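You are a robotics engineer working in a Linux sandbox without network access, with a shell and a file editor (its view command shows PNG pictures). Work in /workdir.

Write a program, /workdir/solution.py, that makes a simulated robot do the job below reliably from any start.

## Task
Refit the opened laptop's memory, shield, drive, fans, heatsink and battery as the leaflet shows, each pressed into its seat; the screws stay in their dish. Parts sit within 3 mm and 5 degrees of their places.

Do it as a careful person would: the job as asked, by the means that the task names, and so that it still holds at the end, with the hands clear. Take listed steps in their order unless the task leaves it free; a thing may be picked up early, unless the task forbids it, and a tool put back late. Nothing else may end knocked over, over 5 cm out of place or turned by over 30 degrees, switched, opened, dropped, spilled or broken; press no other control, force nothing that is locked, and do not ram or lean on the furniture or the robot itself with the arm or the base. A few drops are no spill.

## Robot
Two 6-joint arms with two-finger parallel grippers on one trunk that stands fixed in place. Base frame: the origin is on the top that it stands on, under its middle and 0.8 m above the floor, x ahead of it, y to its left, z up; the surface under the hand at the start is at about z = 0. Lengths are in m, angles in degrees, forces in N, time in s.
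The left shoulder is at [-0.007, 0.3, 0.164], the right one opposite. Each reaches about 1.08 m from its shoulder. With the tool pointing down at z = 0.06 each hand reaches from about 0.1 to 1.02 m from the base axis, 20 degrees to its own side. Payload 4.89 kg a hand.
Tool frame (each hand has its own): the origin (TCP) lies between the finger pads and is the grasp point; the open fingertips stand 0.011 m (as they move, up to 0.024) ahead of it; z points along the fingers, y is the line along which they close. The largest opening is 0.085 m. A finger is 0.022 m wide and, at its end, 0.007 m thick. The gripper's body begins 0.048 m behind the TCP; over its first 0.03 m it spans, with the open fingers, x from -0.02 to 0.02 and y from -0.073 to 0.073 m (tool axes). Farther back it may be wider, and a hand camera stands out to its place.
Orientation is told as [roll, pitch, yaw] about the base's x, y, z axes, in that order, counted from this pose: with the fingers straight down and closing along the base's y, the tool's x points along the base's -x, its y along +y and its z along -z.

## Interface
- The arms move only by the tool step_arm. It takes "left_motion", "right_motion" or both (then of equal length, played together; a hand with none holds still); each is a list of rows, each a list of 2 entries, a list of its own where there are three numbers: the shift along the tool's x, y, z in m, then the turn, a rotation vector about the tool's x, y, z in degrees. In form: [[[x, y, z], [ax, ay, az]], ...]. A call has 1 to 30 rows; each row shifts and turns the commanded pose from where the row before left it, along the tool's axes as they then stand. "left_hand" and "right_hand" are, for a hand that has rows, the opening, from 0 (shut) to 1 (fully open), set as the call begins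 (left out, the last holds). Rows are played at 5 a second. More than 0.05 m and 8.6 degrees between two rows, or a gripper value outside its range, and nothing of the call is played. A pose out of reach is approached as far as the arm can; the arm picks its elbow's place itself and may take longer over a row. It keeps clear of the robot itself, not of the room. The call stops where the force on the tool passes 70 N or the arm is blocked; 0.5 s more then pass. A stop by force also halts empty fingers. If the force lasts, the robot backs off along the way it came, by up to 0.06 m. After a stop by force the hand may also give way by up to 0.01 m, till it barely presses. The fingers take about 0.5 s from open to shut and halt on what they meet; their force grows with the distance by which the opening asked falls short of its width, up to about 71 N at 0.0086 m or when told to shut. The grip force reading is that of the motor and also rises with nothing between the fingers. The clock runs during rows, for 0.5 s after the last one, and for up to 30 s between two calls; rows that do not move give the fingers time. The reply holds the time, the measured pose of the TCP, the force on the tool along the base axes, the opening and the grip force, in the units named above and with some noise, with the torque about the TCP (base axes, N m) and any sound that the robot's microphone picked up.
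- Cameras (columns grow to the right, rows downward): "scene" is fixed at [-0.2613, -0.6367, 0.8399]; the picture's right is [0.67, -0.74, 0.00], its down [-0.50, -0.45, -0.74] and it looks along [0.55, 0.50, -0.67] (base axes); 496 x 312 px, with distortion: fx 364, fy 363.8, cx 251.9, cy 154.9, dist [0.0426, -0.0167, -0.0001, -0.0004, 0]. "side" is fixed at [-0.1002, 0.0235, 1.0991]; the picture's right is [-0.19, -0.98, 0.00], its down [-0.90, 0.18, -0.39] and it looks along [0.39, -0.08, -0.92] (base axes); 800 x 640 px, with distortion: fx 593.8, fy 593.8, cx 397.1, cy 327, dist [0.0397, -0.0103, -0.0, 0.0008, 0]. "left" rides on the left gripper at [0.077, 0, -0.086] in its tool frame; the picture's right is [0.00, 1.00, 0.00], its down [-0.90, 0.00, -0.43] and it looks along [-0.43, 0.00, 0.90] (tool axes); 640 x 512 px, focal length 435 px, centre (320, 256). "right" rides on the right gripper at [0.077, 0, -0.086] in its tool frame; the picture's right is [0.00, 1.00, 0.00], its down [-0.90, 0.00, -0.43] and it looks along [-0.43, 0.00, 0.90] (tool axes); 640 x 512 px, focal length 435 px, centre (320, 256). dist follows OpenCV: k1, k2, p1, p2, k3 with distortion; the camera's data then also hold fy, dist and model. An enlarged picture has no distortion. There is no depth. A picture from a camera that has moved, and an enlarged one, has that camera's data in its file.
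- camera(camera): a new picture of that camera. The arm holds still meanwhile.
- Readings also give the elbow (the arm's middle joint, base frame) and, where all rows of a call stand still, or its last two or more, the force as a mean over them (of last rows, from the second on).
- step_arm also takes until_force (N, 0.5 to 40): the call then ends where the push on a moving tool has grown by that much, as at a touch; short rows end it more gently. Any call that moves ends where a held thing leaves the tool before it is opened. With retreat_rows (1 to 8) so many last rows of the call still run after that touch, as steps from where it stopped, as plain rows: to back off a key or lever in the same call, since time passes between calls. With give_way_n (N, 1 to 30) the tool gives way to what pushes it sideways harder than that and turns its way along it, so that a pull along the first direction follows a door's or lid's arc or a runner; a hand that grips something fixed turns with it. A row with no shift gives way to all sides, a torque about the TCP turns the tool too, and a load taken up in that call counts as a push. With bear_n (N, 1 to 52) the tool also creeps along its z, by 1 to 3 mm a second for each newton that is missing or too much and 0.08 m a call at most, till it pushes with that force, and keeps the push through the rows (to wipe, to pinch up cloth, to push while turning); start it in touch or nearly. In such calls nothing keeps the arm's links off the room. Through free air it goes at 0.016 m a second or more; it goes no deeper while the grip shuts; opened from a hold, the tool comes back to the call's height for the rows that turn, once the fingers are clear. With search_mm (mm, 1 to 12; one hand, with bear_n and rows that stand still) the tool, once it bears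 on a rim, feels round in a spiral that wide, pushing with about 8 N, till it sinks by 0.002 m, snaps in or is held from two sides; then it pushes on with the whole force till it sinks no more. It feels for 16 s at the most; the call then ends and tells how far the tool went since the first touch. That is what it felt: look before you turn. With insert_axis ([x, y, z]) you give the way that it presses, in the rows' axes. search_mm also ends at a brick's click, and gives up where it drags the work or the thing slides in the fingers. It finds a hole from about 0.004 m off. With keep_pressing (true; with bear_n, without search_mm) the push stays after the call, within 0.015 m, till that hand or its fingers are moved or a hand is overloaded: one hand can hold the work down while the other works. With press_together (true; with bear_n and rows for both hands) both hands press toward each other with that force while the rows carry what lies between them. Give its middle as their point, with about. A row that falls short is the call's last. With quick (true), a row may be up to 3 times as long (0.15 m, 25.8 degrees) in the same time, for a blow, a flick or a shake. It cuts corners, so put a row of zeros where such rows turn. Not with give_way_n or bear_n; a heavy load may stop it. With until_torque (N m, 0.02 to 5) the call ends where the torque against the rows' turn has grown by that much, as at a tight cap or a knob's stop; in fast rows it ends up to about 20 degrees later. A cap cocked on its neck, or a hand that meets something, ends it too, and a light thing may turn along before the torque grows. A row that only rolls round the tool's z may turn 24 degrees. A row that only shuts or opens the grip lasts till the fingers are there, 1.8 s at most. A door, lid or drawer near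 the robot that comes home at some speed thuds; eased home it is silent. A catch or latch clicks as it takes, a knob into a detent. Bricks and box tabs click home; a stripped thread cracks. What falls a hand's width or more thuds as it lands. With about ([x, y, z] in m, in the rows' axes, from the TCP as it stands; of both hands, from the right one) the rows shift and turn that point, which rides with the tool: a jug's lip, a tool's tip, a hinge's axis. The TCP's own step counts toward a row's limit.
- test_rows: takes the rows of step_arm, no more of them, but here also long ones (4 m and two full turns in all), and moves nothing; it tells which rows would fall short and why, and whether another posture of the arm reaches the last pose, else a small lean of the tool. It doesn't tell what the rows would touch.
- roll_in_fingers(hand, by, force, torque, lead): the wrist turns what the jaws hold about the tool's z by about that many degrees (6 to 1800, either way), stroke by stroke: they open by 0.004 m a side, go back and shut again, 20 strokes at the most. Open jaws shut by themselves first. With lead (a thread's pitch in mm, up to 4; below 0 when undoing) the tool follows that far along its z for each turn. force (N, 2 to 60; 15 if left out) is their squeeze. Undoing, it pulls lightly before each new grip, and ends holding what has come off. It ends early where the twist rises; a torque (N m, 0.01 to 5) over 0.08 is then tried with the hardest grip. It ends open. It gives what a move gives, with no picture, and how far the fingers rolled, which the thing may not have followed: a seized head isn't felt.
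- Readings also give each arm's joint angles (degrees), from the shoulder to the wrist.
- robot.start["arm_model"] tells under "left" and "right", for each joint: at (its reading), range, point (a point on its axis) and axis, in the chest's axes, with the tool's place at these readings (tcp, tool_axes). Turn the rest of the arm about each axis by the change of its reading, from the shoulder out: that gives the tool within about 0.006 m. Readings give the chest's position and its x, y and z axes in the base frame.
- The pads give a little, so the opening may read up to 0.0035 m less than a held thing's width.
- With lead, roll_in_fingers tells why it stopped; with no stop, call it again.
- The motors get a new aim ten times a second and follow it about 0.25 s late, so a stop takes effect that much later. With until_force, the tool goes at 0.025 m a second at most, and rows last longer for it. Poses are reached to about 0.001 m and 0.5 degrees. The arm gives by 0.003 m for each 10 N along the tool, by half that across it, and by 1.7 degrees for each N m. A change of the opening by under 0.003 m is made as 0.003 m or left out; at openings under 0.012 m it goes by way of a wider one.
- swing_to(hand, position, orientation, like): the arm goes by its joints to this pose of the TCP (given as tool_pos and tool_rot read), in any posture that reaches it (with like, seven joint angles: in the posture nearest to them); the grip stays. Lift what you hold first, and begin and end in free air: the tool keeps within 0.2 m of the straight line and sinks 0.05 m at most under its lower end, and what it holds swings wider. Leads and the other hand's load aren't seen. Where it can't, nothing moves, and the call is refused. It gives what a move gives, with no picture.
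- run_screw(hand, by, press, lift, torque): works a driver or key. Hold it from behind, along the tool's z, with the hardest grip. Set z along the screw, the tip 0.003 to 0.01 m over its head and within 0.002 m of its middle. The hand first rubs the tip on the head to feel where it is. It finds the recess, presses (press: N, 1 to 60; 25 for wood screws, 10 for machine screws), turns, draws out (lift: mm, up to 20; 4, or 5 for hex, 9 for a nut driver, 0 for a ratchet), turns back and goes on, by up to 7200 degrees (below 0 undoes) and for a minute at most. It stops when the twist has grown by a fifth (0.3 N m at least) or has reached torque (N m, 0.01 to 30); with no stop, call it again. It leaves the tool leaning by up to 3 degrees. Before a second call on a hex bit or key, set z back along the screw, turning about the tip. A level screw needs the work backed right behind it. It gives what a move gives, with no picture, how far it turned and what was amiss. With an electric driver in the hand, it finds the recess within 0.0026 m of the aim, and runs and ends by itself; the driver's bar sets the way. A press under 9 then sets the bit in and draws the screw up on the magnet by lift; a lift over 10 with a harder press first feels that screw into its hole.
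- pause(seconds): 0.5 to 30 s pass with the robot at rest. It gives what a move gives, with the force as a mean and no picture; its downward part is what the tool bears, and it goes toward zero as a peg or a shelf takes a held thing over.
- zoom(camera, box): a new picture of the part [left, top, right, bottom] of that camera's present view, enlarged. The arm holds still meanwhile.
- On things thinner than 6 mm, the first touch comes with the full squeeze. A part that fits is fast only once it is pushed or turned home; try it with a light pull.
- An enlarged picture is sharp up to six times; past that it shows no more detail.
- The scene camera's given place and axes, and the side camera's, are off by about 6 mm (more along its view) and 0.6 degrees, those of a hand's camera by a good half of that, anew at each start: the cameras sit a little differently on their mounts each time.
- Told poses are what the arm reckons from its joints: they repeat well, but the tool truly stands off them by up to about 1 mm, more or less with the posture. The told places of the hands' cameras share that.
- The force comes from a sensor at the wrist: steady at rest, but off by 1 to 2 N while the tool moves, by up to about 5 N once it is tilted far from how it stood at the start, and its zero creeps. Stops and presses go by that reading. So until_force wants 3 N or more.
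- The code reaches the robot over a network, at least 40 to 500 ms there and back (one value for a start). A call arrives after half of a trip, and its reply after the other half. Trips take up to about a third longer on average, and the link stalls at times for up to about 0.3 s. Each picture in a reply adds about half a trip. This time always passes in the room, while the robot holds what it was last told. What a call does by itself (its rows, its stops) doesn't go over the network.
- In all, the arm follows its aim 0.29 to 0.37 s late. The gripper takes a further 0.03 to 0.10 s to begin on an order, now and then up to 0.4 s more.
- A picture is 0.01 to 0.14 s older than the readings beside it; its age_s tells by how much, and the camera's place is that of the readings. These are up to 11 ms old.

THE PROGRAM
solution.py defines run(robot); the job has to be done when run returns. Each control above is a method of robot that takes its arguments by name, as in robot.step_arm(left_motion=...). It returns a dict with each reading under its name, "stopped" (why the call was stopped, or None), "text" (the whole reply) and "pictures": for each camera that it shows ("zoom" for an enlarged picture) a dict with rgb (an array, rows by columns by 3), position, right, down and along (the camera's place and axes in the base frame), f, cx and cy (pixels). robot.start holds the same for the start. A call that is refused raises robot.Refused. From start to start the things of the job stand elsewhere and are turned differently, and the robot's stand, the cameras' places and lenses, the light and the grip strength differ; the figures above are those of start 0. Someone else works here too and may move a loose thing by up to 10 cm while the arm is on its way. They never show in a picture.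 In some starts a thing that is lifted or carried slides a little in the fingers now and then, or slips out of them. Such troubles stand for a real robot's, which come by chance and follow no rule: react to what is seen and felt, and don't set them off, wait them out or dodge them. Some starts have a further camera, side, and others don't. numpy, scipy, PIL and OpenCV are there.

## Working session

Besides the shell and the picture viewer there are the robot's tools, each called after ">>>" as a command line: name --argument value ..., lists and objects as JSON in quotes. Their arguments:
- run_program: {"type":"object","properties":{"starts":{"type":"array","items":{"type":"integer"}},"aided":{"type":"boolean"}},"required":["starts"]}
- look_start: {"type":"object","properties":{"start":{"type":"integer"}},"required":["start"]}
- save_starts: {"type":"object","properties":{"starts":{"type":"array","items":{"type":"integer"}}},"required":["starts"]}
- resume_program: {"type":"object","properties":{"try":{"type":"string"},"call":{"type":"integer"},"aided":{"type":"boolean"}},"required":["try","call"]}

Start 0 reads:
time_s: 0.0
left_tool_pos: [0.3778, 0.0881, 0.3368]
left_tool_rot: [0.0, 0.0, -0.1]
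left_contact_force: [0.0, 0.0, 0.0]
left_torque: [0.0, 0.0, 0.0]
left_grip_width: 0.0851
left_grasp_force: 0.0
left_joint angles: [29.3, -7.1, 0.0, 98.1, 91.0, 90.0, 29.2]
left_elbow: [0.0109, 0.4401, 0.5861]
right_tool_pos: [0.5993, -0.4874, 0.3401]
right_tool_rot: [0.0, 0.0, -0.1]
right_contact_force: [0.0, 0.0, 0.0]
right_torque: [0.0, 0.0, 0.0]
right_grip_width: 0.0851
right_grasp_force: 0.2
right_joint angles: [-21.4, 4.7, 0.0, 86.1, 90.8, 90.0, -21.3]
right_elbow: [0.0949, -0.4261, 0.588]
chest position: [-0.0001, -0.0, 0.1639]
chest axes: [[1.0, -0.0002, 0.0], [0.0002, 1.0, 0.0], [0.0, 0.0, 1.0]]
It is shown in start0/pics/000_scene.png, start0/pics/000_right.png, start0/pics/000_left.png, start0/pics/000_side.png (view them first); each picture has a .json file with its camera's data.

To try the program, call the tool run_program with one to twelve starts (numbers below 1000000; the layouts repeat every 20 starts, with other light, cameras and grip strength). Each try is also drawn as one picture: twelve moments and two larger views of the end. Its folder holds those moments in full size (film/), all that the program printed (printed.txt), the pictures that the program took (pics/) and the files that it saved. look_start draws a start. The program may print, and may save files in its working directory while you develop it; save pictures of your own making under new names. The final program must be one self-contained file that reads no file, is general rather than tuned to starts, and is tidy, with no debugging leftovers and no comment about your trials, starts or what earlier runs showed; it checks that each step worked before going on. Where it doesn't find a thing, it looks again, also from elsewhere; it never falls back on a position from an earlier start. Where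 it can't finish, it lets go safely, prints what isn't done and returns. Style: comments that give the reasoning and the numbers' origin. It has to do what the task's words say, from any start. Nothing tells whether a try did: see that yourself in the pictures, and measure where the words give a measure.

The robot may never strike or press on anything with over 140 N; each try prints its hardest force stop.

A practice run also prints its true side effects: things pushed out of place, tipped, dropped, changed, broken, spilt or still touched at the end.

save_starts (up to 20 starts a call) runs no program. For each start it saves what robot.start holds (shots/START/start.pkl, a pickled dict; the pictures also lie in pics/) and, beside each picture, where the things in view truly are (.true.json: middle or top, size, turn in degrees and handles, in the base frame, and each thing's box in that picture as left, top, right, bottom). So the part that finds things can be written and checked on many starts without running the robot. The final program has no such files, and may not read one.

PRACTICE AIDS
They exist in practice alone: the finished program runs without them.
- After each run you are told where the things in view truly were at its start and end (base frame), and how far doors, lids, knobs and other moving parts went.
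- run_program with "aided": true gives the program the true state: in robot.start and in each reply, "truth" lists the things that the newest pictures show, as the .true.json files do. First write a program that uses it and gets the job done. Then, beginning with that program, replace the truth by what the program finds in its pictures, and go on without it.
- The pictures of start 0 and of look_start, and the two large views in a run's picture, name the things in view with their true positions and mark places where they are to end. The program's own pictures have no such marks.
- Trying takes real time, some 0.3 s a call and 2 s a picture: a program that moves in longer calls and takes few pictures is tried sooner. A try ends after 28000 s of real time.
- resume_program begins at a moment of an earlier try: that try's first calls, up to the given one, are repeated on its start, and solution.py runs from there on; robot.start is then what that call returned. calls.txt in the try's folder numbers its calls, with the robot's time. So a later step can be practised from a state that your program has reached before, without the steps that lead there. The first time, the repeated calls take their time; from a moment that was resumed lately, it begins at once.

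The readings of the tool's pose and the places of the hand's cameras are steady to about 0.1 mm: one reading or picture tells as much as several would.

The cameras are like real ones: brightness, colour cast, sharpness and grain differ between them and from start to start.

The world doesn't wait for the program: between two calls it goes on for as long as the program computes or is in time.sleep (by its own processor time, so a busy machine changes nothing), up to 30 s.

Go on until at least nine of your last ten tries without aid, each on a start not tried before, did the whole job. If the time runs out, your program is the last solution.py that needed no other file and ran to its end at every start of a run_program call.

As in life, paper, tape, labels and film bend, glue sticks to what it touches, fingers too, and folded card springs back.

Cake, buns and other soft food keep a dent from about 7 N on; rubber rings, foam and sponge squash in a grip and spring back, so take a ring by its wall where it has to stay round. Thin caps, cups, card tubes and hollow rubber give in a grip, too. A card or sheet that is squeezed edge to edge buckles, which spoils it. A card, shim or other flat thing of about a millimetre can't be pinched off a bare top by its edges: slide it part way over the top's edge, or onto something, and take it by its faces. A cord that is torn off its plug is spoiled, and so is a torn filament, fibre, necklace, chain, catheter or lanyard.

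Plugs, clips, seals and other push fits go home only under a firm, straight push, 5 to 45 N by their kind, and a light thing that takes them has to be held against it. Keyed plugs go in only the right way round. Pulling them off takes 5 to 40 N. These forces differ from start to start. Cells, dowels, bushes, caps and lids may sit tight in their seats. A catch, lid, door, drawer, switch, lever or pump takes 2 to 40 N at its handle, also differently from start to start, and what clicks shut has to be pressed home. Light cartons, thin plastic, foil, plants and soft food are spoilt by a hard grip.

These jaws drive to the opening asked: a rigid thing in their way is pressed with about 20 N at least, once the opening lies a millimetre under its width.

```bash
cd /workdir; ls -laR . | head -50; for f in start0/pics/*.json; do echo $f; cat $f; echo; done; nproc; python3 -c "import cv2,scipy,numpy,sys;print(cv2.__version__,scipy.__version__,numpy.__version__,sys.version)"
```

```text
.:
total 16
drwxr-xr-x  4 agent agent 4096 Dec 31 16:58 .
drwxr-xr-x 22 root  root  4096 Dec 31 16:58 ..
drwxr-xr-x  2 agent agent 4096 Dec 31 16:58 pics
drwxr-xr-x  3 agent agent 4096 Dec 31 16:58 start0

./pics:
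total 8
drwxr-xr-x 2 agent agent 4096 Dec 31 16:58 .
drwxr-xr-x 4 agent agent 4096 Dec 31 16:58 ..

./start0:
total 12
drwxr-xr-x 3 agent agent 4096 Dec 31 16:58 .
drwxr-xr-x 4 agent agent 4096 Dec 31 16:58 ..
drwxr-xr-x 2 agent agent 4096 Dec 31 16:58 pics

./start0/pics:
total 1908
drwxr-xr-x 2 agent agent   4096 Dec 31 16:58 .
drwxr-xr-x 3 agent agent   4096 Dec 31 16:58 ..
-rw-r--r-- 1 agent agent    193 Jan  1  1970 000_left.json
-rw-r--r-- 1 agent agent 535247 Jan  1  1970 000_left.png
-rw-r--r-- 1 agent agent    195 Jan  1  1970 000_right.json
-rw-r--r-- 1 agent agent 411899 Jan  1  1970 000_right.png
-rw-r--r-- 1 agent agent    278 Jan  1  1970 000_scene.json
-rw-r--r-- 1 agent agent 285287 Jan  1  1970 000_scene.png
-rw-r--r-- 1 agent agent    273 Jan  1  1970 000_side.json
-rw-r--r-- 1 agent agent 690337 Jan  1  1970 000_side.png
start0/pics/000_left.json
{"position": [0.3011, 0.088, 0.4231], "right": [0.0003, 1.0, 0.001], "down": [0.9028, -0.0007, 0.4301], "along": [0.4301, 0.0007, -0.9028], "f": 435.1, "cx": 320.0, "cy": 256.0, "age_s": 0.033}
start0/pics/000_right.json
{"position": [0.5214, -0.4877, 0.4256], "right": [0.0005, 1.0, 0.0014], "down": [0.9026, -0.001, 0.4306], "along": [0.4306, 0.0011, -0.9026], "f": 435.1, "cx": 320.0, "cy": 256.0, "age_s": 0.027}
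start0/pics/000_scene.json
{"position": [-0.2613, -0.6367, 0.8399], "right": [0.672, -0.7405, 0.0], "down": [-0.4952, -0.4494, -0.7435], "along": [0.5506, 0.4997, -0.6687], "f": 364.0, "cx": 251.9, "cy": 154.9, "fy": 363.8, "dist": [0.0426, -0.0167, -0.0001, -0.0004, 0], "model": "radial", "age_s": 0.05}
start0/pics/000_side.json
{"position": [-0.1002, 0.0235, 1.0991], "right": [-0.194, -0.981, 0.0], "down": [-0.9023, 0.1784, -0.3925], "along": [0.385, -0.0761, -0.9198], "f": 593.8, "cx": 397.1, "cy": 327.0, "fy": 593.8, "dist": [0.0397, -0.0103, -0.0, 0.0008, 0], "model": "radial", "age_s": 0.045}
2
4.12.0 1.16.1 2.3.5 3.13.15 (main, Aug  5 2026, 12:25:43) [GCC 15.3.0]
```

View /workdir/start0/pics/000_scene.png

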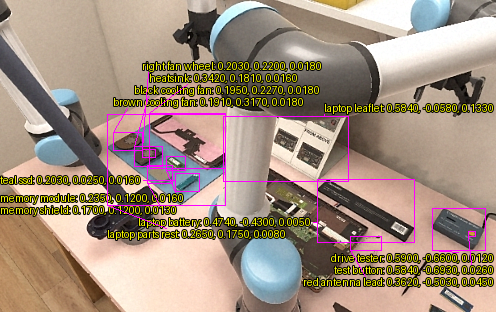

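View /workdir/start0/pics/000_side.png

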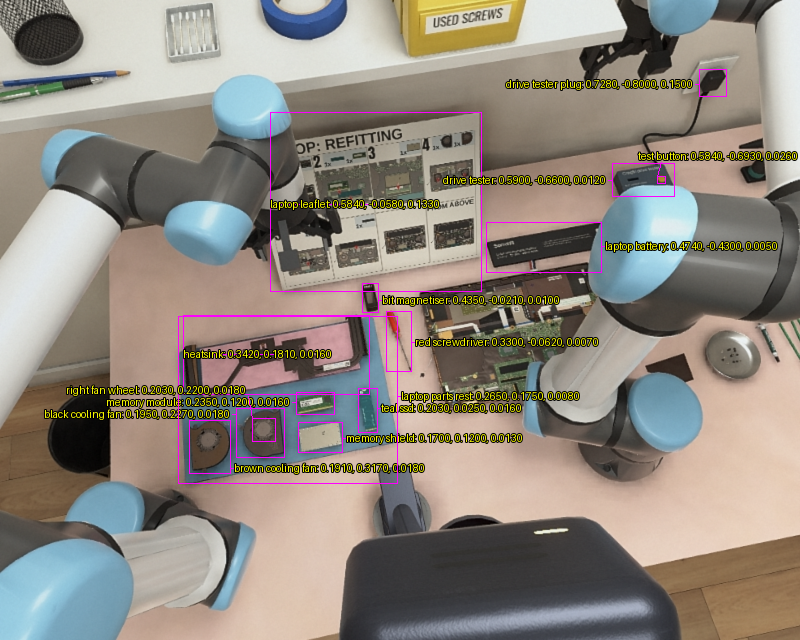

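View /workdir/start0/pics/000_left.png

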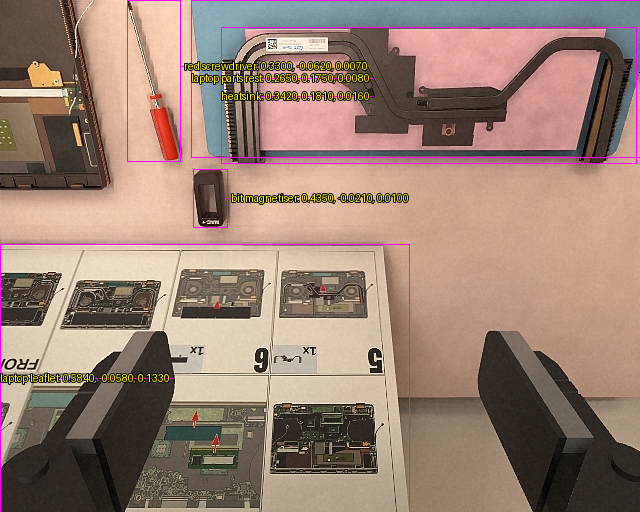

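View /workdir/start0/pics/000_right.png

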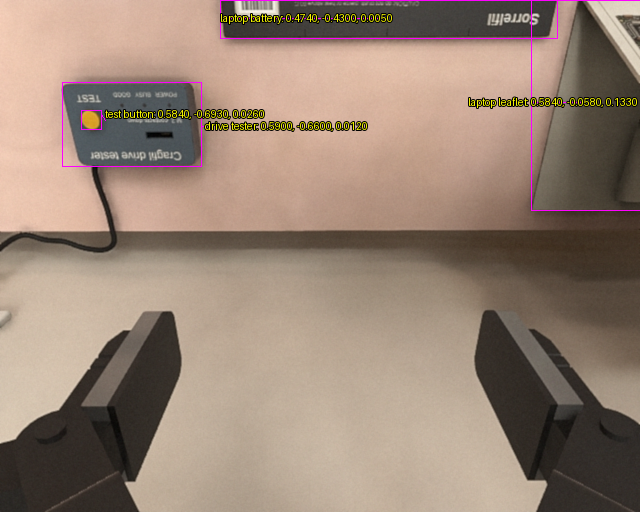

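>>> save_starts --starts '[0,1,2,3,4,5,6,7,8,9,10,11,12,13,14,15,16,17,18,19]'

```text
shots/0: start.pkl, pics/000_scene.true.json, pics/000_right.true.json, pics/000_left.true.json, pics/000_side.true.json
shots/1: start.pkl, pics/000_scene.true.json, pics/000_right.true.json, pics/000_left.true.json, pics/000_side.true.json
shots/2: start.pkl, pics/000_scene.true.json, pics/000_right.true.json, pics/000_left.true.json, pics/000_side.true.json
shots/3: start.pkl, pics/000_scene.true.json, pics/000_right.true.json, pics/000_left.true.json, pics/000_side.true.json
shots/4: start.pkl, pics/000_scene.true.json, pics/000_right.true.json, pics/000_left.true.json, pics/000_side.true.json
shots/5: start.pkl, pics/000_scene.true.json, pics/000_right.true.json, pics/000_left.true.json, pics/000_side.true.json
shots/6: start.pkl, pics/000_scene.true.json, pics/000_right.true.json, pics/000_left.true.json, pics/000_side.true.json
shots/7: start.pkl, pics/000_scene.true.json, pics/000_right.true.json, pics/000_left.true.json, pics/000_side.true.json
shots/8: start.pkl, pics/000_scene.true.json, pics/000_right.true.json, pics/000_left.true.json, pics/000_side.true.json
shots/9: start.pkl, pics/000_scene.true.json, pics/000_right.true.json, pics/000_left.true.json, pics/000_side.true.json
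shots/10: start.pkl, pics/000_scene.true.json, pics/000_right.true.json, pics/000_left.true.json, pics/000_side.true.json
shots/11: start.pkl, pics/000_scene.true.json, pics/000_right.true.json, pics/000_left.true.json, pics/000_side.true.json
shots/12: start.pkl, pics/000_scene.true.json, pics/000_right.true.json, pics/000_left.true.json, pics/000_side.true.json
shots/13: start.pkl, pics/000_scene.true.json, pics/000_right.true.json, pics/000_left.true.json, pics/000_side.true.json
shots/14: start.pkl, pics/000_scene.true.json, pics/000_right.true.json, pics/000_left.true.json, pics/000_side.true.json
shots/15: start.pkl, pics/000_scene.true.json, pics/000_right.true.json, pics/000_left.true.json, pics/000_side.true.json
shots/16: start.pkl, pics/000_scene.true.json, pics/000_right.true.json, pics/000_left.true.json, pics/000_side.true.json
shots/17: start.pkl, pics/000_scene.true.json, pics/000_right.true.json, pics/000_left.true.json, pics/000_side.true.json
shots/18: start.pkl, pics/000_scene.true.json, pics/000_right.true.json, pics/000_left.true.json, pics/000_side.true.json
shots/19: start.pkl, pics/000_scene.true.json, pics/000_right.true.json, pics/000_left.true.json, pics/000_side.true.json
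```

>>> look_start --start 1

```text
time_s: 0.0
left_tool_pos: [0.3847, 0.0536, 0.3026]
left_tool_rot: [0.0, 0.0, 0.0]
left_contact_force: [0.0, 0.0, 0.0]
left_torque: [0.0, 0.0, 0.0]
left_grip_width: 0.0853
left_grasp_force: 0.1
left_joint angles: [32.6, -2.5, 0.0, 98.9, 96.4, 90.0, 32.6]
left_elbow: [0.0411, 0.4242, 0.5891]
right_tool_pos: [0.391, -0.2689, 0.3434]
right_tool_rot: [0.0, 0.0, 0.0]
right_contact_force: [0.0, 0.0, 0.0]
right_torque: [0.0, 0.0, 0.0]
right_grip_width: 0.0853
right_grasp_force: 0.0
right_joint angles: [2.9, -21.1, 0.0, 107.5, 86.4, 90.0, 2.9]
right_elbow: [-0.0929, -0.4211, 0.5609]
chest position: [-0.0001, 0.0001, 0.1639]
chest axes: [[1.0, 0.0, 0.0], [0.0, 1.0, 0.0], [0.0, 0.0, 1.0]]
pictures: runs/002_start1/pics/000_scene.png, runs/002_start1/pics/000_right.png, runs/002_start1/pics/000_left.png, runs/002_start1/pics/000_side.png
```

```bash
cd /workdir; ls shots/0 shots/0/pics; cat shots/0/pics/000_side.true.json; echo; python3 -c "
import pickle
s=pickle.load(open('shots/0/start.pkl','rb'))
for k,v in s.items():
    print(k, v if k!='pictures' else {a:{kk:(vv if kk!='rgb' else vv.shape) for kk,vv in b.items()} for a,b in v.items()})
"
```

```text
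shots/0:
pics
start.pkl

shots/0/pics:
000_left.json
000_left.png
000_left.true.json
000_right.json
000_right.png
000_right.true.json
000_scene.json
000_scene.png
000_scene.true.json
000_side.json
000_side.png
000_side.true.json
{"time_s": 0.0, "things": [{"name": "memory module", "centre": [0.235, 0.12, 0.016], "size": [0.067, 0.03, 0.003], "yaw": -90.0, "tilt": 0, "foot_top_z": [0.015, 0.018], "box": [296, 392, 334, 414]}, {"name": "memory shield", "centre": [0.17, 0.12, 0.013], "size": [0.074, 0.043, 0.004], "yaw": -90.0, "tilt": 0, "foot_top_z": [0.011, 0.015], "box": [298, 422, 342, 452]}, {"name": "teal ssd", "centre": [0.203, 0.025, 0.016], "size": [0.08, 0.022, 0.002], "yaw": 0.0, "tilt": 0, "foot_top_z": [0.015, 0.017], "box": [358, 388, 377, 432]}, {"name": "brown cooling fan", "centre": [0.191, 0.317, 0.018], "size": [0.071, 0.091, 0.006], "yaw": -90.0, "tilt": 0, "foot_top_z": [0.015, 0.021], "box": [189, 420, 230, 473]}, {"name": "black cooling fan", "centre": [0.195, 0.227, 0.018], "size": [0.081, 0.086, 0.006], "yaw": -90.0, "tilt": 0, "foot_top_z": [0.015, 0.021], "box": [236, 408, 284, 457]}, {"name": "heatsink", "centre": [0.342, 0.181, 0.016], "size": [0.353, 0.113, 0.007], "yaw": -90.0, "tilt": 1, "foot_top_z": [0.01, 0.022], "box": [183, 315, 369, 394]}, {"name": "laptop battery", "centre": [0.474, -0.43, 0.005], "size": [0.284, 0.088, 0.006], "yaw": -90.0, "tilt": 2, "foot_top_z": [0.0, 0.009], "box": [486, 222, 601, 272]}, {"name": "bit magnetiser", "centre": [0.435, -0.021, 0.01], "size": [0.025, 0.053, 0.019], "yaw": -90.0, "tilt": 0, "foot_top_z": [0.0, 0.019], "box": [362, 283, 378, 312]}, {"name": "laptop leaflet", "centre": [0.584, -0.058, 0.133], "size": [0.42, 0.193, 0.265], "yaw": -90.0, "tilt": 0, "foot_top_z": [0.0, 0.265], "box": [270,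 112, 481, 291]}, {"name": "laptop parts rest", "centre": [0.265, 0.175, 0.008], "size": [0.39, 0.26, 0.015], "yaw": -90.0, "tilt": 0, "foot_top_z": [0.0, 0.015], "box": [178, 316, 397, 483]}, {"name": "red screwdriver", "centre": [0.33, -0.062, 0.007], "size": [0.016, 0.014, 0.132], "yaw": 98.0, "tilt": 90, "foot_top_z": [0.0, 0.014], "box": [386, 311, 411, 371]}, {"name": "drive tester", "centre": [0.59, -0.66, 0.012], "size": [0.11, 0.072, 0.024], "yaw": -90.0, "tilt": 0, "foot_top_z": [0.0, 0.024], "box": [612, 163, 674, 196]}, {"name": "test button", "centre": [0.584, -0.693, 0.026], "moves": "slides", "axis": [0.0, 0.0, -1.0], "now": -0.0, "shut_open": [0.0, 0.002], "box": [657, 176, 665, 183]}, {"name": "red antenna lead", "centre": [0.362, -0.503, 0.045], "handles": [[0.372, -0.503, 0.049]], "moves": "turns", "axis": [0.61, 0.79, 0.0], "pivot": [0.323, -0.476, 0.016], "now": 150.0, "shut_open": [0.0, 150.0]}, {"name": "drive tester plug", "centre": [0.728, -0.8, 0.15], "size": [0.036, 0.04, 0.043], "yaw": -90.0, "tilt": 90, "foot_top_z": [0.13, 0.17], "box": [699, 69, 726, 96]}, {"name": "right fan wheel", "centre": [0.203, 0.22, 0.018], "moves": "turns", "axis": [0.0, 0.0, -1.0], "pivot": [0.203, 0.22, 0.018], "now": -0.0, "shut_open": [0.0, 360.0], "box": [252, 418, 275, 441]}]}
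stopped None
text time_s: 0.0
left_tool_pos: [0.3778, 0.0881, 0.3368]
left_tool_rot: [0.0, 0.0, -0.1]
left_contact_force: [0.0, 0.0, 0.0]
left_torque: [0.0, 0.0, 0.0]
left_grip_width: 0.0851
left_grasp_force: 0.0
left_joint angles: [29.3, -7.1, 0.0, 98.1, 91.0, 90.0, 29.2]
left_elbow: [0.0109, 0.4401, 0.5861]
right_tool_pos: [0.5993, -0.4874, 0.3401]
right_tool_rot: [0.0, 0.0, -0.1]
right_contact_force: [0.0, 0.0, 0.0]
right_torque: [0.0, 0.0, 0.0]
right_grip_width: 0.0851
right_grasp_force: 0.2
right_joint angles: [-21.4, 4.7, 0.0, 86.1, 90.8, 90.0, -21.3]
right_elbow: [0.0949, -0.4261, 0.588]
chest position: [-0.0001, -0.0, 0.1639]
chest axes: [[1.0, -0.0002, 0.0], [0.0002, 1.0, 0.0], [0.0, 0.0, 1.0]]
time_s 0.0
left_tool_pos [0.3778, 0.0881, 0.3368]
left_tool_rot [0.0, 0.0, -0.1]
left_contact_force [0.0, 0.0, 0.0]
left_torque [0.0, 0.0, 0.0]
left_grip_width 0.0851
left_grasp_force 0.0
left_joint angles [29.3, -7.1, 0.0, 98.1, 91.0, 90.0, 29.2]
left_elbow [0.0109, 0.4401, 0.5861]
right_tool_pos [0.5993, -0.4874, 0.3401]
right_tool_rot [0.0, 0.0, -0.1]
right_contact_force [0.0, 0.0, 0.0]
right_torque [0.0, 0.0, 0.0]
right_grip_width 0.0851
right_grasp_force 0.2
right_joint angles [-21.4, 4.7, 0.0, 86.1, 90.8, 90.0, -21.3]
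right_elbow [0.0949, -0.4261, 0.588]
chest position [-0.0001, -0.0, 0.1639]
chest axes [[1.0, -0.0002, 0.0], [0.0002, 1.0, 0.0], [0.0, 0.0, 1.0]]
pictures {'scene': {'position': array([-0.2613, -0.6367,  0.8399]), 'right': array([ 0.672 , -0.7405,  0.    ]), 'down': array([-0.4952, -0.4494, -0.7435]), 'along': array([ 0.5506,  0.4997, -0.6687]), 'f': 364.0, 'cx': 251.9, 'cy': 154.9, 'fy': 363.8, 'dist': array([ 0.0426, -0.0167, -0.0001, -0.0004,  0.    ]), 'model': 'radial', 'age_s': 0.05, 'rgb': (312, 496, 3)}, 'right': {'position': array([ 0.5214, -0.4877,  0.4256]), 'right': array([5.0e-04, 1.0e+00, 1.4e-03]), 'down': array([ 0.9026, -0.001 ,  0.4306]), 'along': array([ 0.4306,  0.0011, -0.9026]), 'f': 435.1, 'cx': 320.0, 'cy': 256.0, 'age_s': 0.027, 'rgb': (512, 640, 3)}, 'left': {'position': array([0.3011, 0.088 , 0.4231]), 'right': array([3.e-04, 1.e+00, 1.e-03]), 'down': array([ 9.028e-01, -7.000e-04,  4.301e-01]), 'along': array([ 4.301e-01,  7.000e-04, -9.028e-01]), 'f': 435.1, 'cx': 320.0, 'cy': 256.0, 'age_s': 0.033, 'rgb': (512, 640, 3)}, 'side': {'position': array([-0.1002,  0.0235,  1.0991]), 'right': array([-0.194, -0.981,  0.   ]), 'down': array([-0.9023,  0.1784, -0.3925]), 'along': array([ 0.385 , -0.0761, -0.9198]), 'f': 593.8, 'cx': 397.1, 'cy': 327.0, 'fy': 593.8, 'dist': array([ 0.0397, -0.0103, -0.    ,  0.0008,  0.    ]), 'model': 'radial', 'age_s': 0.045, 'rgb': (640, 800, 3)}}
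arm_model {'left': {'at': [29.26, -7.1, 0.0, 98.11, 91.01, 89.99, 29.21], 'range': [[-170.0, 170.0], [-95.0, 112.0], [0.0, 0.0], [2.0, 164.0], [-66.0, 273.0], [-170.0, 170.0], [-175.0, 175.0]], 'point': [[0.06, 0.42, 0.0], [-0.0074, 0.2996, 0.0], [-0.0074, 0.2996, 0.0], [0.0107, 0.4396, 0.4218], [0.3527, 0.248, 0.4149], [0.2906, 0.1372, 0.4149], [0.3778, 0.0883, 0.3149]], 'axis': [[0.0, 0.0, -1.0], [0.4887, 0.8724, 0.0], [0.0, 0.0, 0.0], [0.4887, 0.8724, 0.0], [-0.4887, -0.8724, 0.0], [0.8724, -0.4887, 0.0001], [0.0, 0.0002, 1.0]], 'slides': [False, False, False, False, False, False, False], 'tcp': [0.3778, 0.0883, 0.1729], 'tool_axes': [[-1.0, 0.0008, 0.0], [0.0008, 1.0, -0.0002], [0.0, -0.0002, -1.0]]}, 'right': {'at': [-21.39, 4.68, 0.0, 86.12, 90.82, 89.97, -21.32], 'range': [[-170.0, 170.0], [-95.0, 112.0], [0.0, 0.0], [2.0, 164.0], [-66.0, 273.0], [-170.0, 170.0], [-175.0, 175.0]], 'point': [[0.06, -0.42, 0.0], [0.1103, -0.2915, 0.0], [0.1103, -0.2915, 0.0], [0.0948, -0.4261, 0.4236], [0.4598, -0.569, 0.4182], [0.5061, -0.4508, 0.4182], [0.5993, -0.4872, 0.3182]], 'axis': [[0.0, 0.0, 1.0], [0.3646, 0.9311, 0.0], [0.0, 0.0, 0.0], [0.3646, 0.9311, 0.0], [-0.3646, -0.9311, 0.0], [-0.9311, 0.3646, -0.0003], [0.0005, 0.0004, -1.0]], 'slides': [False, False, False, False, False, False, False], 'tcp': [0.5994, -0.4872, 0.1761], 'tool_axes': [[-1.0, 0.0012, -0.0005], [0.0012, 1.0, 0.0004], [0.0005, 0.0004, -1.0]]}}
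```

View /workdir/runs/002_start1/pics/000_side.png

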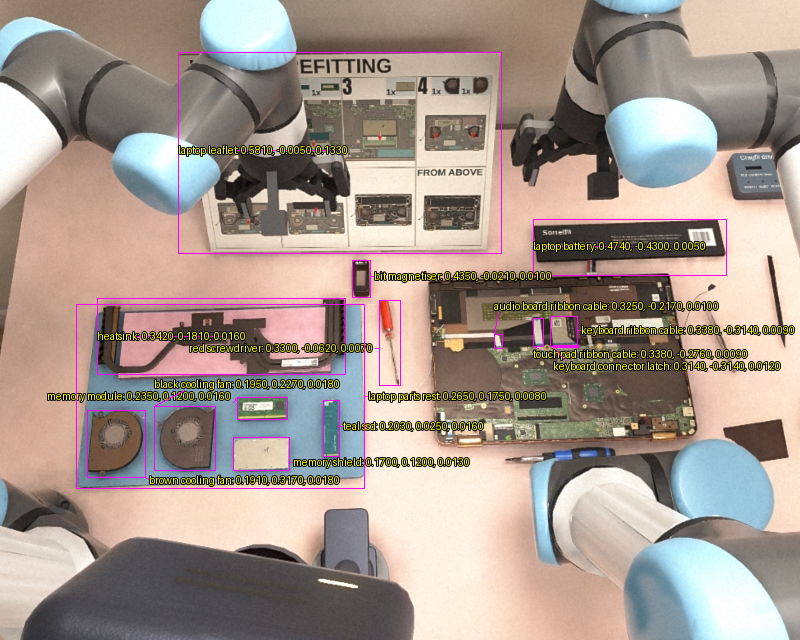

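```bash
cd /workdir; cat > tab.py <<'E'
import json,glob,collections,pickle
T=collections.defaultdict(dict)
for s in range(20):
    for f in glob.glob(f'shots/{s}/pics/*.true.json'):
        for t in json.load(open(f))['things']:
            T[t['name']][s]=t
for n,d in T.items():
    print(n)
    u=collections.defaultdict(list)
    for s,t in sorted(d.items()):
        u[(tuple(t.get('centre',t.get('top',()))),t.get('yaw'),tuple(t.get('size',())),t.get('tilt'),t.get('now'))].append(s)
    for k,v in u.items(): print('   ',k,v)
for s in range(20):
    st=pickle.load(open(f'shots/{s}/start.pkl','rb'))
    print(s,st['left_tool_pos'],st['left_tool_rot'],st['right_tool_pos'],st['right_tool_rot'],st['chest position'],{k:(v['rgb'].shape[:2],v['f']) for k,v in st['pictures'].items()})
E
python3 tab.py
```

```text
memory module
    ((0.235, 0.12, 0.016), -90.0, (0.067, 0.03, 0.003), 0, None) [0, 1, 4, 5, 6, 7, 9, 10, 13, 15, 17, 19]
    ((0.228, 0.734, 0.016), -91.0, (0.067, 0.03, 0.003), 0, None) [2]
    ((0.228, 0.127, 0.016), -91.0, (0.067, 0.03, 0.003), 0, None) [3]
    ((0.229, 0.121, 0.016), -90.0, (0.067, 0.03, 0.003), 0, None) [8]
    ((0.228, 0.118, 0.016), -90.0, (0.067, 0.03, 0.003), 0, None) [11]
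    ((0.281, 0.48, 0.016), -89.0, (0.067, 0.03, 0.003), 0, None) [12]
    ((0.282, 0.471, 0.016), -89.0, (0.067, 0.03, 0.003), 0, None) [14]
    ((0.228, 0.132, 0.016), -91.0, (0.067, 0.03, 0.003), 0, None) [16]
    ((0.227, 0.735, 0.016), -92.0, (0.067, 0.03, 0.003), 0, None) [18]
memory shield
    ((0.17, 0.12, 0.013), -90.0, (0.074, 0.043, 0.004), 0, None) [0, 1, 4, 5, 6, 7, 9, 10, 13, 15, 17, 19]
    ((0.163, 0.734, 0.013), -91.0, (0.074, 0.043, 0.004), 0, None) [2]
    ((0.163, 0.129, 0.013), -91.0, (0.074, 0.043, 0.004), 0, None) [3]
    ((0.163, 0.122, 0.013), -90.0, (0.074, 0.043, 0.004), 0, None) [8]
    ((0.163, 0.118, 0.013), -90.0, (0.074, 0.043, 0.004), 0, None) [11]
    ((0.216, 0.479, 0.013), -89.0, (0.074, 0.043, 0.004), 0, None) [12]
    ((0.217, 0.47, 0.013), -89.0, (0.074, 0.043, 0.004), 0, None) [14]
    ((0.163, 0.133, 0.013), -91.0, (0.074, 0.043, 0.004), 0, None) [16]
    ((0.162, 0.738, 0.013), -92.0, (0.074, 0.043, 0.004), 0, None) [18]
teal ssd
    ((0.203, 0.025, 0.016), 0.0, (0.08, 0.022, 0.002), 0, None) [0, 1, 4, 5, 6, 7, 9, 10, 13, 15, 17, 19]
    ((0.196, 0.639, 0.016), -1.0, (0.08, 0.022, 0.002), 0, None) [2]
    ((0.194, 0.033, 0.016), -1.0, (0.08, 0.022, 0.002), 0, None) [3]
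    ((0.196, 0.026, 0.016), 0.0, (0.08, 0.022, 0.002), 0, None) [8]
    ((0.196, 0.023, 0.016), 0.0, (0.08, 0.022, 0.002), 0, None) [11]
    ((0.251, 0.385, 0.016), 1.0, (0.08, 0.022, 0.002), 0, None) [12]
    ((0.252, 0.376, 0.016), 1.0, (0.08, 0.022, 0.002), 0, None) [14]
    ((0.195, 0.037, 0.016), -1.0, (0.08, 0.022, 0.002), 0, None) [16]
    ((0.191, 0.642, 0.016), -2.0, (0.08, 0.022, 0.002), 0, None) [18]
brown cooling fan
    ((0.191, 0.317, 0.018), -90.0, (0.071, 0.091, 0.006), 0, None) [0, 1, 4, 5, 6, 7, 9, 10, 13, 15, 17, 19]
    ((0.186, 0.931, 0.018), -91.0, (0.071, 0.091, 0.006), 0, None) [2]
    ((0.189, 0.325, 0.018), -91.0, (0.071, 0.091, 0.006), 0, None) [3]
    ((0.186, 0.319, 0.018), -90.0, (0.071, 0.091, 0.006), 0, None) [8]
    ((0.185, 0.315, 0.018), -90.0, (0.071, 0.091, 0.006), 0, None) [11]
    ((0.233, 0.677, 0.018), -89.0, (0.071, 0.091, 0.006), 0, None) [12]
    ((0.235, 0.668, 0.018), -89.0, (0.071, 0.091, 0.006), 0, None) [14]
    ((0.187, 0.329, 0.018), -91.0, (0.071, 0.091, 0.006), 0, None) [16]
    ((0.19, 0.934, 0.018), -92.0, (0.071, 0.091, 0.006), 0, None) [18]
black cooling fan
    ((0.195, 0.227, 0.018), -90.0, (0.081, 0.086, 0.006), 0, None) [0, 1, 4, 5, 6, 7, 9, 10, 13, 15, 17, 19]
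    ((0.189, 0.841, 0.018), -91.0, (0.081, 0.086, 0.006), 0, None) [2]
    ((0.19, 0.235, 0.018), -91.0, (0.081, 0.086, 0.006), 0, None) [3]
    ((0.189, 0.228, 0.018), -90.0, (0.081, 0.086, 0.006), 0, None) [8]
    ((0.188, 0.225, 0.018), -90.0, (0.081, 0.086, 0.006), 0, None) [11]
    ((0.239, 0.586, 0.018), -89.0, (0.081, 0.086, 0.006), 0, None) [12]
    ((0.24, 0.577, 0.018), -89.0, (0.081, 0.086, 0.006), 0, None) [14]
    ((0.19, 0.239, 0.018), -91.0, (0.081, 0.086, 0.006), 0, None) [16]
    ((0.191, 0.843, 0.018), -92.0, (0.081, 0.086, 0.006), 0, None) [18]
heatsink
    ((0.342, 0.181, 0.016), -90.0, (0.353, 0.113, 0.007), 1, None) [0, 1, 4, 5, 6, 7, 9, 10, 13, 15, 17, 19]
    ((0.336, 0.793, 0.016), -91.0, (0.353, 0.113, 0.007), 1, None) [2]
    ((0.337, 0.186, 0.016), -91.0, (0.353, 0.113, 0.007), 1, None) [3]
    ((0.336, 0.181, 0.016), -90.0, (0.353, 0.113, 0.007), 1, None) [8]
    ((0.336, 0.178, 0.016), -90.0, (0.353, 0.113, 0.007), 1, None) [11]
    ((0.387, 0.543, 0.016), -89.0, (0.353, 0.113, 0.007), 1, None) [12]
    ((0.388, 0.534, 0.016), -89.0, (0.353, 0.113, 0.007), 1, None) [14]
    ((0.336, 0.191, 0.016), -91.0, (0.353, 0.113, 0.007), 1, None) [16]
    ((0.336, 0.792, 0.016), -92.0, (0.353, 0.113, 0.007), 1, None) [18]
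laptop battery
    ((0.474, -0.43, 0.005), -90.0, (0.284, 0.088, 0.006), 2, None) [0, 1, 3, 4, 5, 7, 8, 9, 10, 11, 13, 17]
    ((0.474, 0.17, 0.005), -90.0, (0.284, 0.088, 0.006), 2, None) [2, 18]
    ((0.548, -0.434, 0.003), 95.0, (0.284, 0.088, 0.006), 0, None) [6]
    ((0.524, -0.08, 0.005), -90.0, (0.284, 0.088, 0.006), 2, None) [12, 14]
    ((0.476, -0.419, 0.005), -89.0, (0.284, 0.088, 0.006), 2, None) [15]
    ((0.552, -0.442, 0.003), 119.0, (0.284, 0.088, 0.006), 0, None) [16]
    ((0.477, -0.434, 0.005), -90.0, (0.284, 0.088, 0.006), 2, None) [19]
bit magnetiser
    ((0.435, -0.021, 0.01), -90.0, (0.025, 0.053, 0.019), 0, None) [0, 1, 3, 5, 6, 7, 8, 9, 10, 11, 15, 17, 19]
laptop leaflet
    ((0.584, -0.058, 0.133), -90.0, (0.42, 0.193, 0.265), 0, None) [0]
    ((0.581, -0.005, 0.133), -91.0, (0.42, 0.193, 0.265), 0, None) [1]
    ((0.581, -0.044, 0.133), -89.0, (0.42, 0.193, 0.265), 0, None) [5]
    ((0.585, -0.047, 0.133), -89.0, (0.42, 0.193, 0.265), 0, None) [7]
    ((0.585, -0.059, 0.133), -90.0, (0.42, 0.193, 0.265), 0, None) [8]
    ((0.581, -0.048, 0.133), -92.0, (0.42, 0.193, 0.265), 0, None) [9]
    ((0.582, -0.061, 0.133), -91.0, (0.42, 0.193, 0.265), 0, None) [10]
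    ((0.581, -0.032, 0.133), -89.0, (0.42, 0.193, 0.265), 0, None) [11]
    ((0.585, -0.05, 0.133), -90.0, (0.42, 0.193, 0.265), 0, None) [15]
    ((0.583, -0.034, 0.133), -92.0, (0.42, 0.193, 0.265), 0, None) [17]
    ((0.58, -0.052, 0.133), -89.0, (0.42, 0.193, 0.265), 0, None) [19]
laptop parts rest
    ((0.265, 0.175, 0.008), -90.0, (0.39, 0.26, 0.015), 0, None) [0, 1, 5, 7, 10, 15, 19]
    ((0.259, 0.788, 0.008), -91.0, (0.39, 0.26, 0.015), 0, None) [2]
    ((0.259, 0.182, 0.008), -91.0, (0.39, 0.26, 0.015), 0, None) [3]
    ((0.259, 0.176, 0.008), -90.0, (0.39, 0.26, 0.015), 0, None) [8]
    ((0.258, 0.173, 0.008), -90.0, (0.39, 0.26, 0.015), 0, None) [11]
    ((0.259, 0.789, 0.008), -92.0, (0.39, 0.26, 0.015), 0, None) [18]
red screwdriver
    ((0.33, -0.062, 0.007), 98.0, (0.016, 0.014, 0.132), 90, None) [0, 1, 3, 5, 7, 8, 9, 10, 11, 15, 17, 19]
drive tester
    ((0.59, -0.66, 0.012), -90.0, (0.11, 0.072, 0.024), 0, None) [0, 5, 7, 8, 11]
test button
    ((0.584, -0.693, 0.026), None, (), None, -0.0) [0, 5, 7, 8, 11]
red antenna lead
    ((0.362, -0.503, 0.045), None, (), None, 150.0) [0, 4, 5, 6, 8, 10, 11, 13, 15, 19]
    ((0.363, 0.097, 0.045), None, (), None, 150.0) [2, 18]
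drive tester plug
    ((0.728, -0.8, 0.15), -90.0, (0.036, 0.04, 0.043), 90, None) [0, 7]
right fan wheel
    ((0.203, 0.22, 0.018), None, (), None, -0.0) [0, 7, 15]
    ((0.197, 0.834, 0.018), None, (), None, -0.0) [2]
    ((0.198, 0.836, 0.018), None, (), None, -0.0) [18]
touchpad ribbon cable
    ((0.338, -0.276, 0.009), None, (), None, -0.0) [1, 3, 4, 6, 9, 13, 16, 17]
    ((0.388, 0.073, 0.009), None, (), None, -0.0) [12]
    ((0.388, 0.074, 0.009), None, (), None, -0.0) [14]
touchpad connector latch
    ((0.314, -0.276, 0.012), None, (), None, -0.0) [1, 3, 9, 16]
    ((0.364, 0.074, 0.012), None, (), None, -0.0) [12, 14]
keyboard ribbon cable
    ((0.338, -0.314, 0.009), None, (), None, -0.0) [1, 3, 4, 6, 9, 10, 13, 16, 17, 19]
    ((0.388, 0.036, 0.009), None, (), None, -0.0) [12, 14]
keyboard connector latch
    ((0.314, -0.314, 0.012), None, (), None, -0.0) [1, 3, 4, 6, 9, 13, 16, 17]
    ((0.365, 0.036, 0.012), None, (), None, -0.0) [12]
    ((0.364, 0.036, 0.012), None, (), None, -0.0) [14]
audio board ribbon cable
    ((0.325, -0.217, 0.01), None, (), None, -0.0) [1, 3, 9, 16]
left fan wheel
    ((0.198, 0.934, 0.018), None, (), None, 0.0) [2]
    ((0.203, 0.32, 0.018), None, (), None, 0.0) [15]
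    ((0.202, 0.936, 0.018), None, (), None, 0.0) [18]
nylon spudger
    ((0.38, -0.035, 0.003), 87.0, (0.007, 0.005, 0.15), 90, None) [2, 18]
    ((0.38, -0.635, 0.003), 87.0, (0.007, 0.005, 0.15), 90, None) [5]
tweezers leg
    ((0.313, 0.057, 0.004), None, (), None, -0.0) [2, 18]
steel tweezers
    ((0.323, 0.063, 0.005), -90.0, (0.027, 0.109, 0.009), 1, None) [2, 18]
blue memory module
    ((0.385, -0.13, 0.001), -95.0, (0.067, 0.03, 0.003), 0, None) [2]
black ssd
    ((0.33, -0.13, 0.001), -82.0, (0.08, 0.022, 0.002), 0, None) [2]
audio board connector latch
    ((0.314, -0.218, 0.012), None, (), None, -0.0) [3, 9, 16]
sensor ribbon cable
    ((0.327, -0.35, 0.01), None, (), None, -0.0) [4, 6, 8, 10, 13, 16, 17, 19]
    ((0.377, 0.0, 0.01), None, (), None, -0.0) [12, 14]
backlight ribbon cable
    ((0.326, -0.339, 0.01), None, (), None, -0.0) [4, 6, 10, 13, 16, 17, 19]
    ((0.376, 0.011, 0.01), None, (), None, -0.0) [12, 14]
usb board ribbon cable
    ((0.331, -0.38, 0.009), None, (), None, -0.0) [4, 6, 8, 13, 15, 17, 19]
    ((0.331, 0.22, 0.009), None, (), None, -0.0) [18]
laptop lid
    ((0.299, -0.3, 0.003), None, (), None, -0.0) [4, 6, 13]
    ((0.349, 0.05, 0.003), None, (), None, -0.0) [12]
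opened laptop
    ((0.298, -0.3, 0.012), -90.0, (0.359, 0.253, 0.01), 0, None) [4, 13]
    ((0.348, 0.05, 0.012), -90.0, (0.359, 0.253, 0.01), 0, None) [12, 14]
white antenna lead
    ((0.271, -0.104, 0.005), None, (), None, 0.0) [5, 7, 10, 11, 15]
drive tester cord
    ((0.696, -0.758, 0.026), None, (), None, None) [11]
usb board connector latch
    ((0.364, -0.029, 0.012), None, (), None, -0.0) [12]
    ((0.314, 0.221, 0.012), None, (), None, -0.0) [18]
backlight connector latch
    ((0.365, 0.011, 0.012), None, (), None, -0.0) [14]
    ((0.315, -0.339, 0.012), None, (), None, -0.0) [16]
sensor connector latch
    ((0.365, 0.0, 0.012), None, (), None, -0.0) [14]
0 [0.3778, 0.0881, 0.3368] [0.0, 0.0, -0.1] [0.5993, -0.4874, 0.3401] [0.0, 0.0, -0.1] [-0.0001, -0.0, 0.1639] {'scene': ((312, 496), 364.0), 'right': ((512, 640), 435.1), 'left': ((512, 640), 435.1), 'side': ((640, 800), 593.8)}
1 [0.3847, 0.0536, 0.3026] [0.0, 0.0, 0.0] [0.391, -0.2689, 0.3434] [0.0, 0.0, 0.0] [-0.0001, 0.0001, 0.1639] {'scene': ((312, 496), 416.3), 'right': ((512, 640), 435.1), 'left': ((512, 640), 435.1), 'side': ((640, 800), 838.7)}
2 [0.3506, 0.8936, 0.285] [-0.2, 0.0, -0.1] [0.3873, 0.0336, 0.3266] [0.0, 0.0, 0.0] [-0.0001, 0.0, 0.164] {'scene': ((312, 496), 416.3), 'right': ((512, 640), 435.1), 'left': ((512, 640), 435.1), 'side': ((640, 800), 608.5)}
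3 [0.377, 0.0937, 0.2603] [0.0, 0.0, 0.0] [0.3938, -0.2653, 0.2882] [0.0, 0.0, 0.0] [0.0001, 0.0001, 0.1638] {'scene': ((312, 496), 416.3), 'right': ((512, 640), 435.1), 'left': ((512, 640), 435.1), 'side': ((640, 800), 759.8)}
4 [0.3809, 0.0761, 0.3063] [0.0, 0.0, 0.0] [0.4407, -0.3467, 0.2463] [0.1, 0.0, -0.1] [0.0001, 0.0001, 0.1641] {'scene': ((312, 496), 257.7), 'right': ((512, 640), 435.1), 'left': ((512, 640), 435.1), 'side': ((640, 800), 695.5)}
5 [0.3875, 0.035, 0.278] [-0.1, 0.0, 0.0] [0.5773, -0.4826, 0.2392] [0.0, 0.0, -0.1] [-0.0001, -0.0001, 0.164] {'scene': ((312, 496), 416.3), 'right': ((512, 640), 435.1), 'left': ((512, 640), 435.1), 'side': ((640, 800), 649.4)}
6 [0.3801, 0.0786, 0.3289] [0.0, 0.0, 0.0] [0.4392, -0.3495, 0.3073] [0.1, -0.1, 0.0] [-0.0001, -0.0001, 0.1638] {'scene': ((312, 496), 416.3), 'right': ((512, 640), 435.1), 'left': ((512, 640), 435.1), 'side': ((640, 800), 863.7)}
7 [0.3869, 0.0328, 0.311] [0.0, 0.1, 0.1] [0.6161, -0.4826, 0.3118] [0.0, 0.0, 0.0] [-0.0001, 0.0, 0.1638] {'scene': ((312, 496), 416.3), 'right': ((512, 640), 435.1), 'left': ((512, 640), 435.1), 'side': ((640, 800), 632.7)}
8 [0.3827, 0.0665, 0.311] [0.0, 0.0, 0.0] [0.5147, -0.467, 0.298] [0.0, 0.0, 0.0] [0.0001, 0.0, 0.1641] {'scene': ((312, 496), 268.8), 'right': ((512, 640), 435.1), 'left': ((512, 640), 435.1), 'side': ((640, 800), 555.5)}
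9 [0.3872, 0.0338, 0.2918] [-0.1, 0.0, -0.3] [0.4007, -0.2546, 0.3057] [0.0, 0.0, 0.0] [-0.0, 0.0, 0.164] {'scene': ((312, 496), 344.1), 'right': ((512, 640), 435.1), 'left': ((512, 640), 435.1), 'side': ((640, 800), 825.8)}
10 [0.3873, 0.0304, 0.276] [0.0, 0.0, 0.0] [0.4459, -0.3402, 0.3317] [0.0, -0.1, -0.1] [0.0, -0.0001, 0.1639] {'scene': ((312, 496), 416.3), 'right': ((512, 640), 435.1), 'left': ((512, 640), 435.1), 'side': ((640, 800), 863.7)}
11 [0.3864, 0.0437, 0.2805] [0.0, -0.1, 0.0] [0.6151, -0.5173, 0.2509] [0.0, 0.0, 0.0] [0.0001, 0.0001, 0.164] {'scene': ((312, 496), 360.4), 'right': ((512, 640), 435.1), 'left': ((512, 640), 435.1), 'side': ((640, 800), 638.9)}
12 [0.2078, 0.9176, 0.3357] [0.0, 0.0, 0.0] [0.3851, 0.0492, 0.3423] [0.0, 0.1, -0.1] [0.0001, -0.0002, 0.164] {'scene': ((312, 496), 416.3), 'right': ((512, 640), 435.1), 'left': ((512, 640), 435.1), 'side': ((640, 800), 655.0)}
13 [0.3841, 0.0599, 0.292] [0.0, 0.0, 0.0] [0.4387, -0.3487, 0.2506] [0.1, 0.1, 0.0] [-0.0001, -0.0001, 0.1639] {'scene': ((312, 496), 416.3), 'right': ((512, 640), 435.1), 'left': ((512, 640), 435.1), 'side': ((640, 800), 757.6)}
14 [0.2078, 0.9147, 0.331] [0.0, 0.0, 0.0] [0.3843, 0.0567, 0.297] [0.1, -0.1, 0.0] [-0.0001, 0.0, 0.1641] {'scene': ((312, 496), 416.3), 'right': ((512, 640), 435.1), 'left': ((512, 640), 435.1), 'side': ((640, 800), 863.7)}
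15 [0.3789, 0.0823, 0.2402] [0.0, -0.1, -0.1] [0.499, -0.441, 0.3364] [0.0, 0.0, -0.1] [0.0001, 0.0001, 0.1641] {'scene': ((312, 496), 222.5), 'right': ((512, 640), 435.1), 'left': ((512, 640), 435.1), 'side': ((640, 800), 687.5)}
16 [0.3864, 0.0384, 0.322] [0.0, 0.0, 0.0] [0.3921, -0.2676, 0.3101] [0.0, 0.0, 0.0] [-0.0001, 0.0001, 0.164] {'scene': ((312, 496), 416.3), 'right': ((512, 640), 435.1), 'left': ((512, 640), 435.1), 'side': ((640, 800), 751.0)}
17 [0.3872, 0.0304, 0.2574] [0.1, 0.0, 0.1] [0.4565, -0.3268, 0.2402] [0.0, -0.1, 0.1] [0.0001, -0.0001, 0.1639] {'scene': ((312, 496), 400.4), 'right': ((512, 640), 435.1), 'left': ((512, 640), 435.1), 'side': ((640, 800), 792.7)}
18 [0.3498, 0.9002, 0.2904] [0.0, 0.0, 0.0] [0.3847, 0.0556, 0.2908] [0.0, 0.0, 0.0] [0.0001, -0.0001, 0.164] {'scene': ((312, 496), 416.3), 'right': ((512, 640), 435.1), 'left': ((512, 640), 435.1), 'side': ((640, 800), 621.5)}
19 [0.3791, 0.0853, 0.2609] [0.0, 0.0, 0.0] [0.4406, -0.3462, 0.3101] [0.1, 0.0, 0.1] [-0.0, 0.0001, 0.1639] {'scene': ((312, 496), 416.3), 'right': ((512, 640), 435.1), 'left': ((512, 640), 435.1), 'side': ((640, 800), 781.0)}
```

```bash
cd /workdir; mkdir -p v; cat > mont.py <<'E'
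import sys,cv2,numpy as np
def mont(files,out,cols,w=None,labels=None):
    ims=[cv2.imread(f) if isinstance(f,str) else f for f in files]
    if w: ims=[cv2.resize(i,(w,int(i.shape[0]*w/i.shape[1])),interpolation=cv2.INTER_AREA if w<i.shape[1] else cv2.INTER_CUBIC) for i in ims]
    H=max(i.shape[0] for i in ims);W=max(i.shape[1] for i in ims)
    rows=(len(ims)+cols-1)//cols
    M=np.zeros((rows*H,cols*W,3),np.uint8)
    for k,i in enumerate(ims):
        if i.ndim==2: i=cv2.cvtColor(i,cv2.COLOR_GRAY2BGR)
        i=i.copy()
        if labels: cv2.putText(i,str(labels[k]),(4,16),0,0.55,(0,255,255),2)
        M[k//cols*H:k//cols*H+i.shape[0],k%cols*W:k%cols*W+i.shape[1]]=i
    cv2.imwrite(out,M)
if __name__=='__main__':
    mont(sys.argv[4:],sys.argv[1],int(sys.argv[2]),int(sys.argv[3]) or None,[f.split('/')[-1][:-4] for f in sys.argv[4:]])
E
python3 mont.py v/a.png 2 0 shots/{2,12,6,16}/pics/000_side.png; python3 mont.py v/b.png 2 0 shots/{4,12,6,18}/pics/000_right.png
```

```text
(no output)
```

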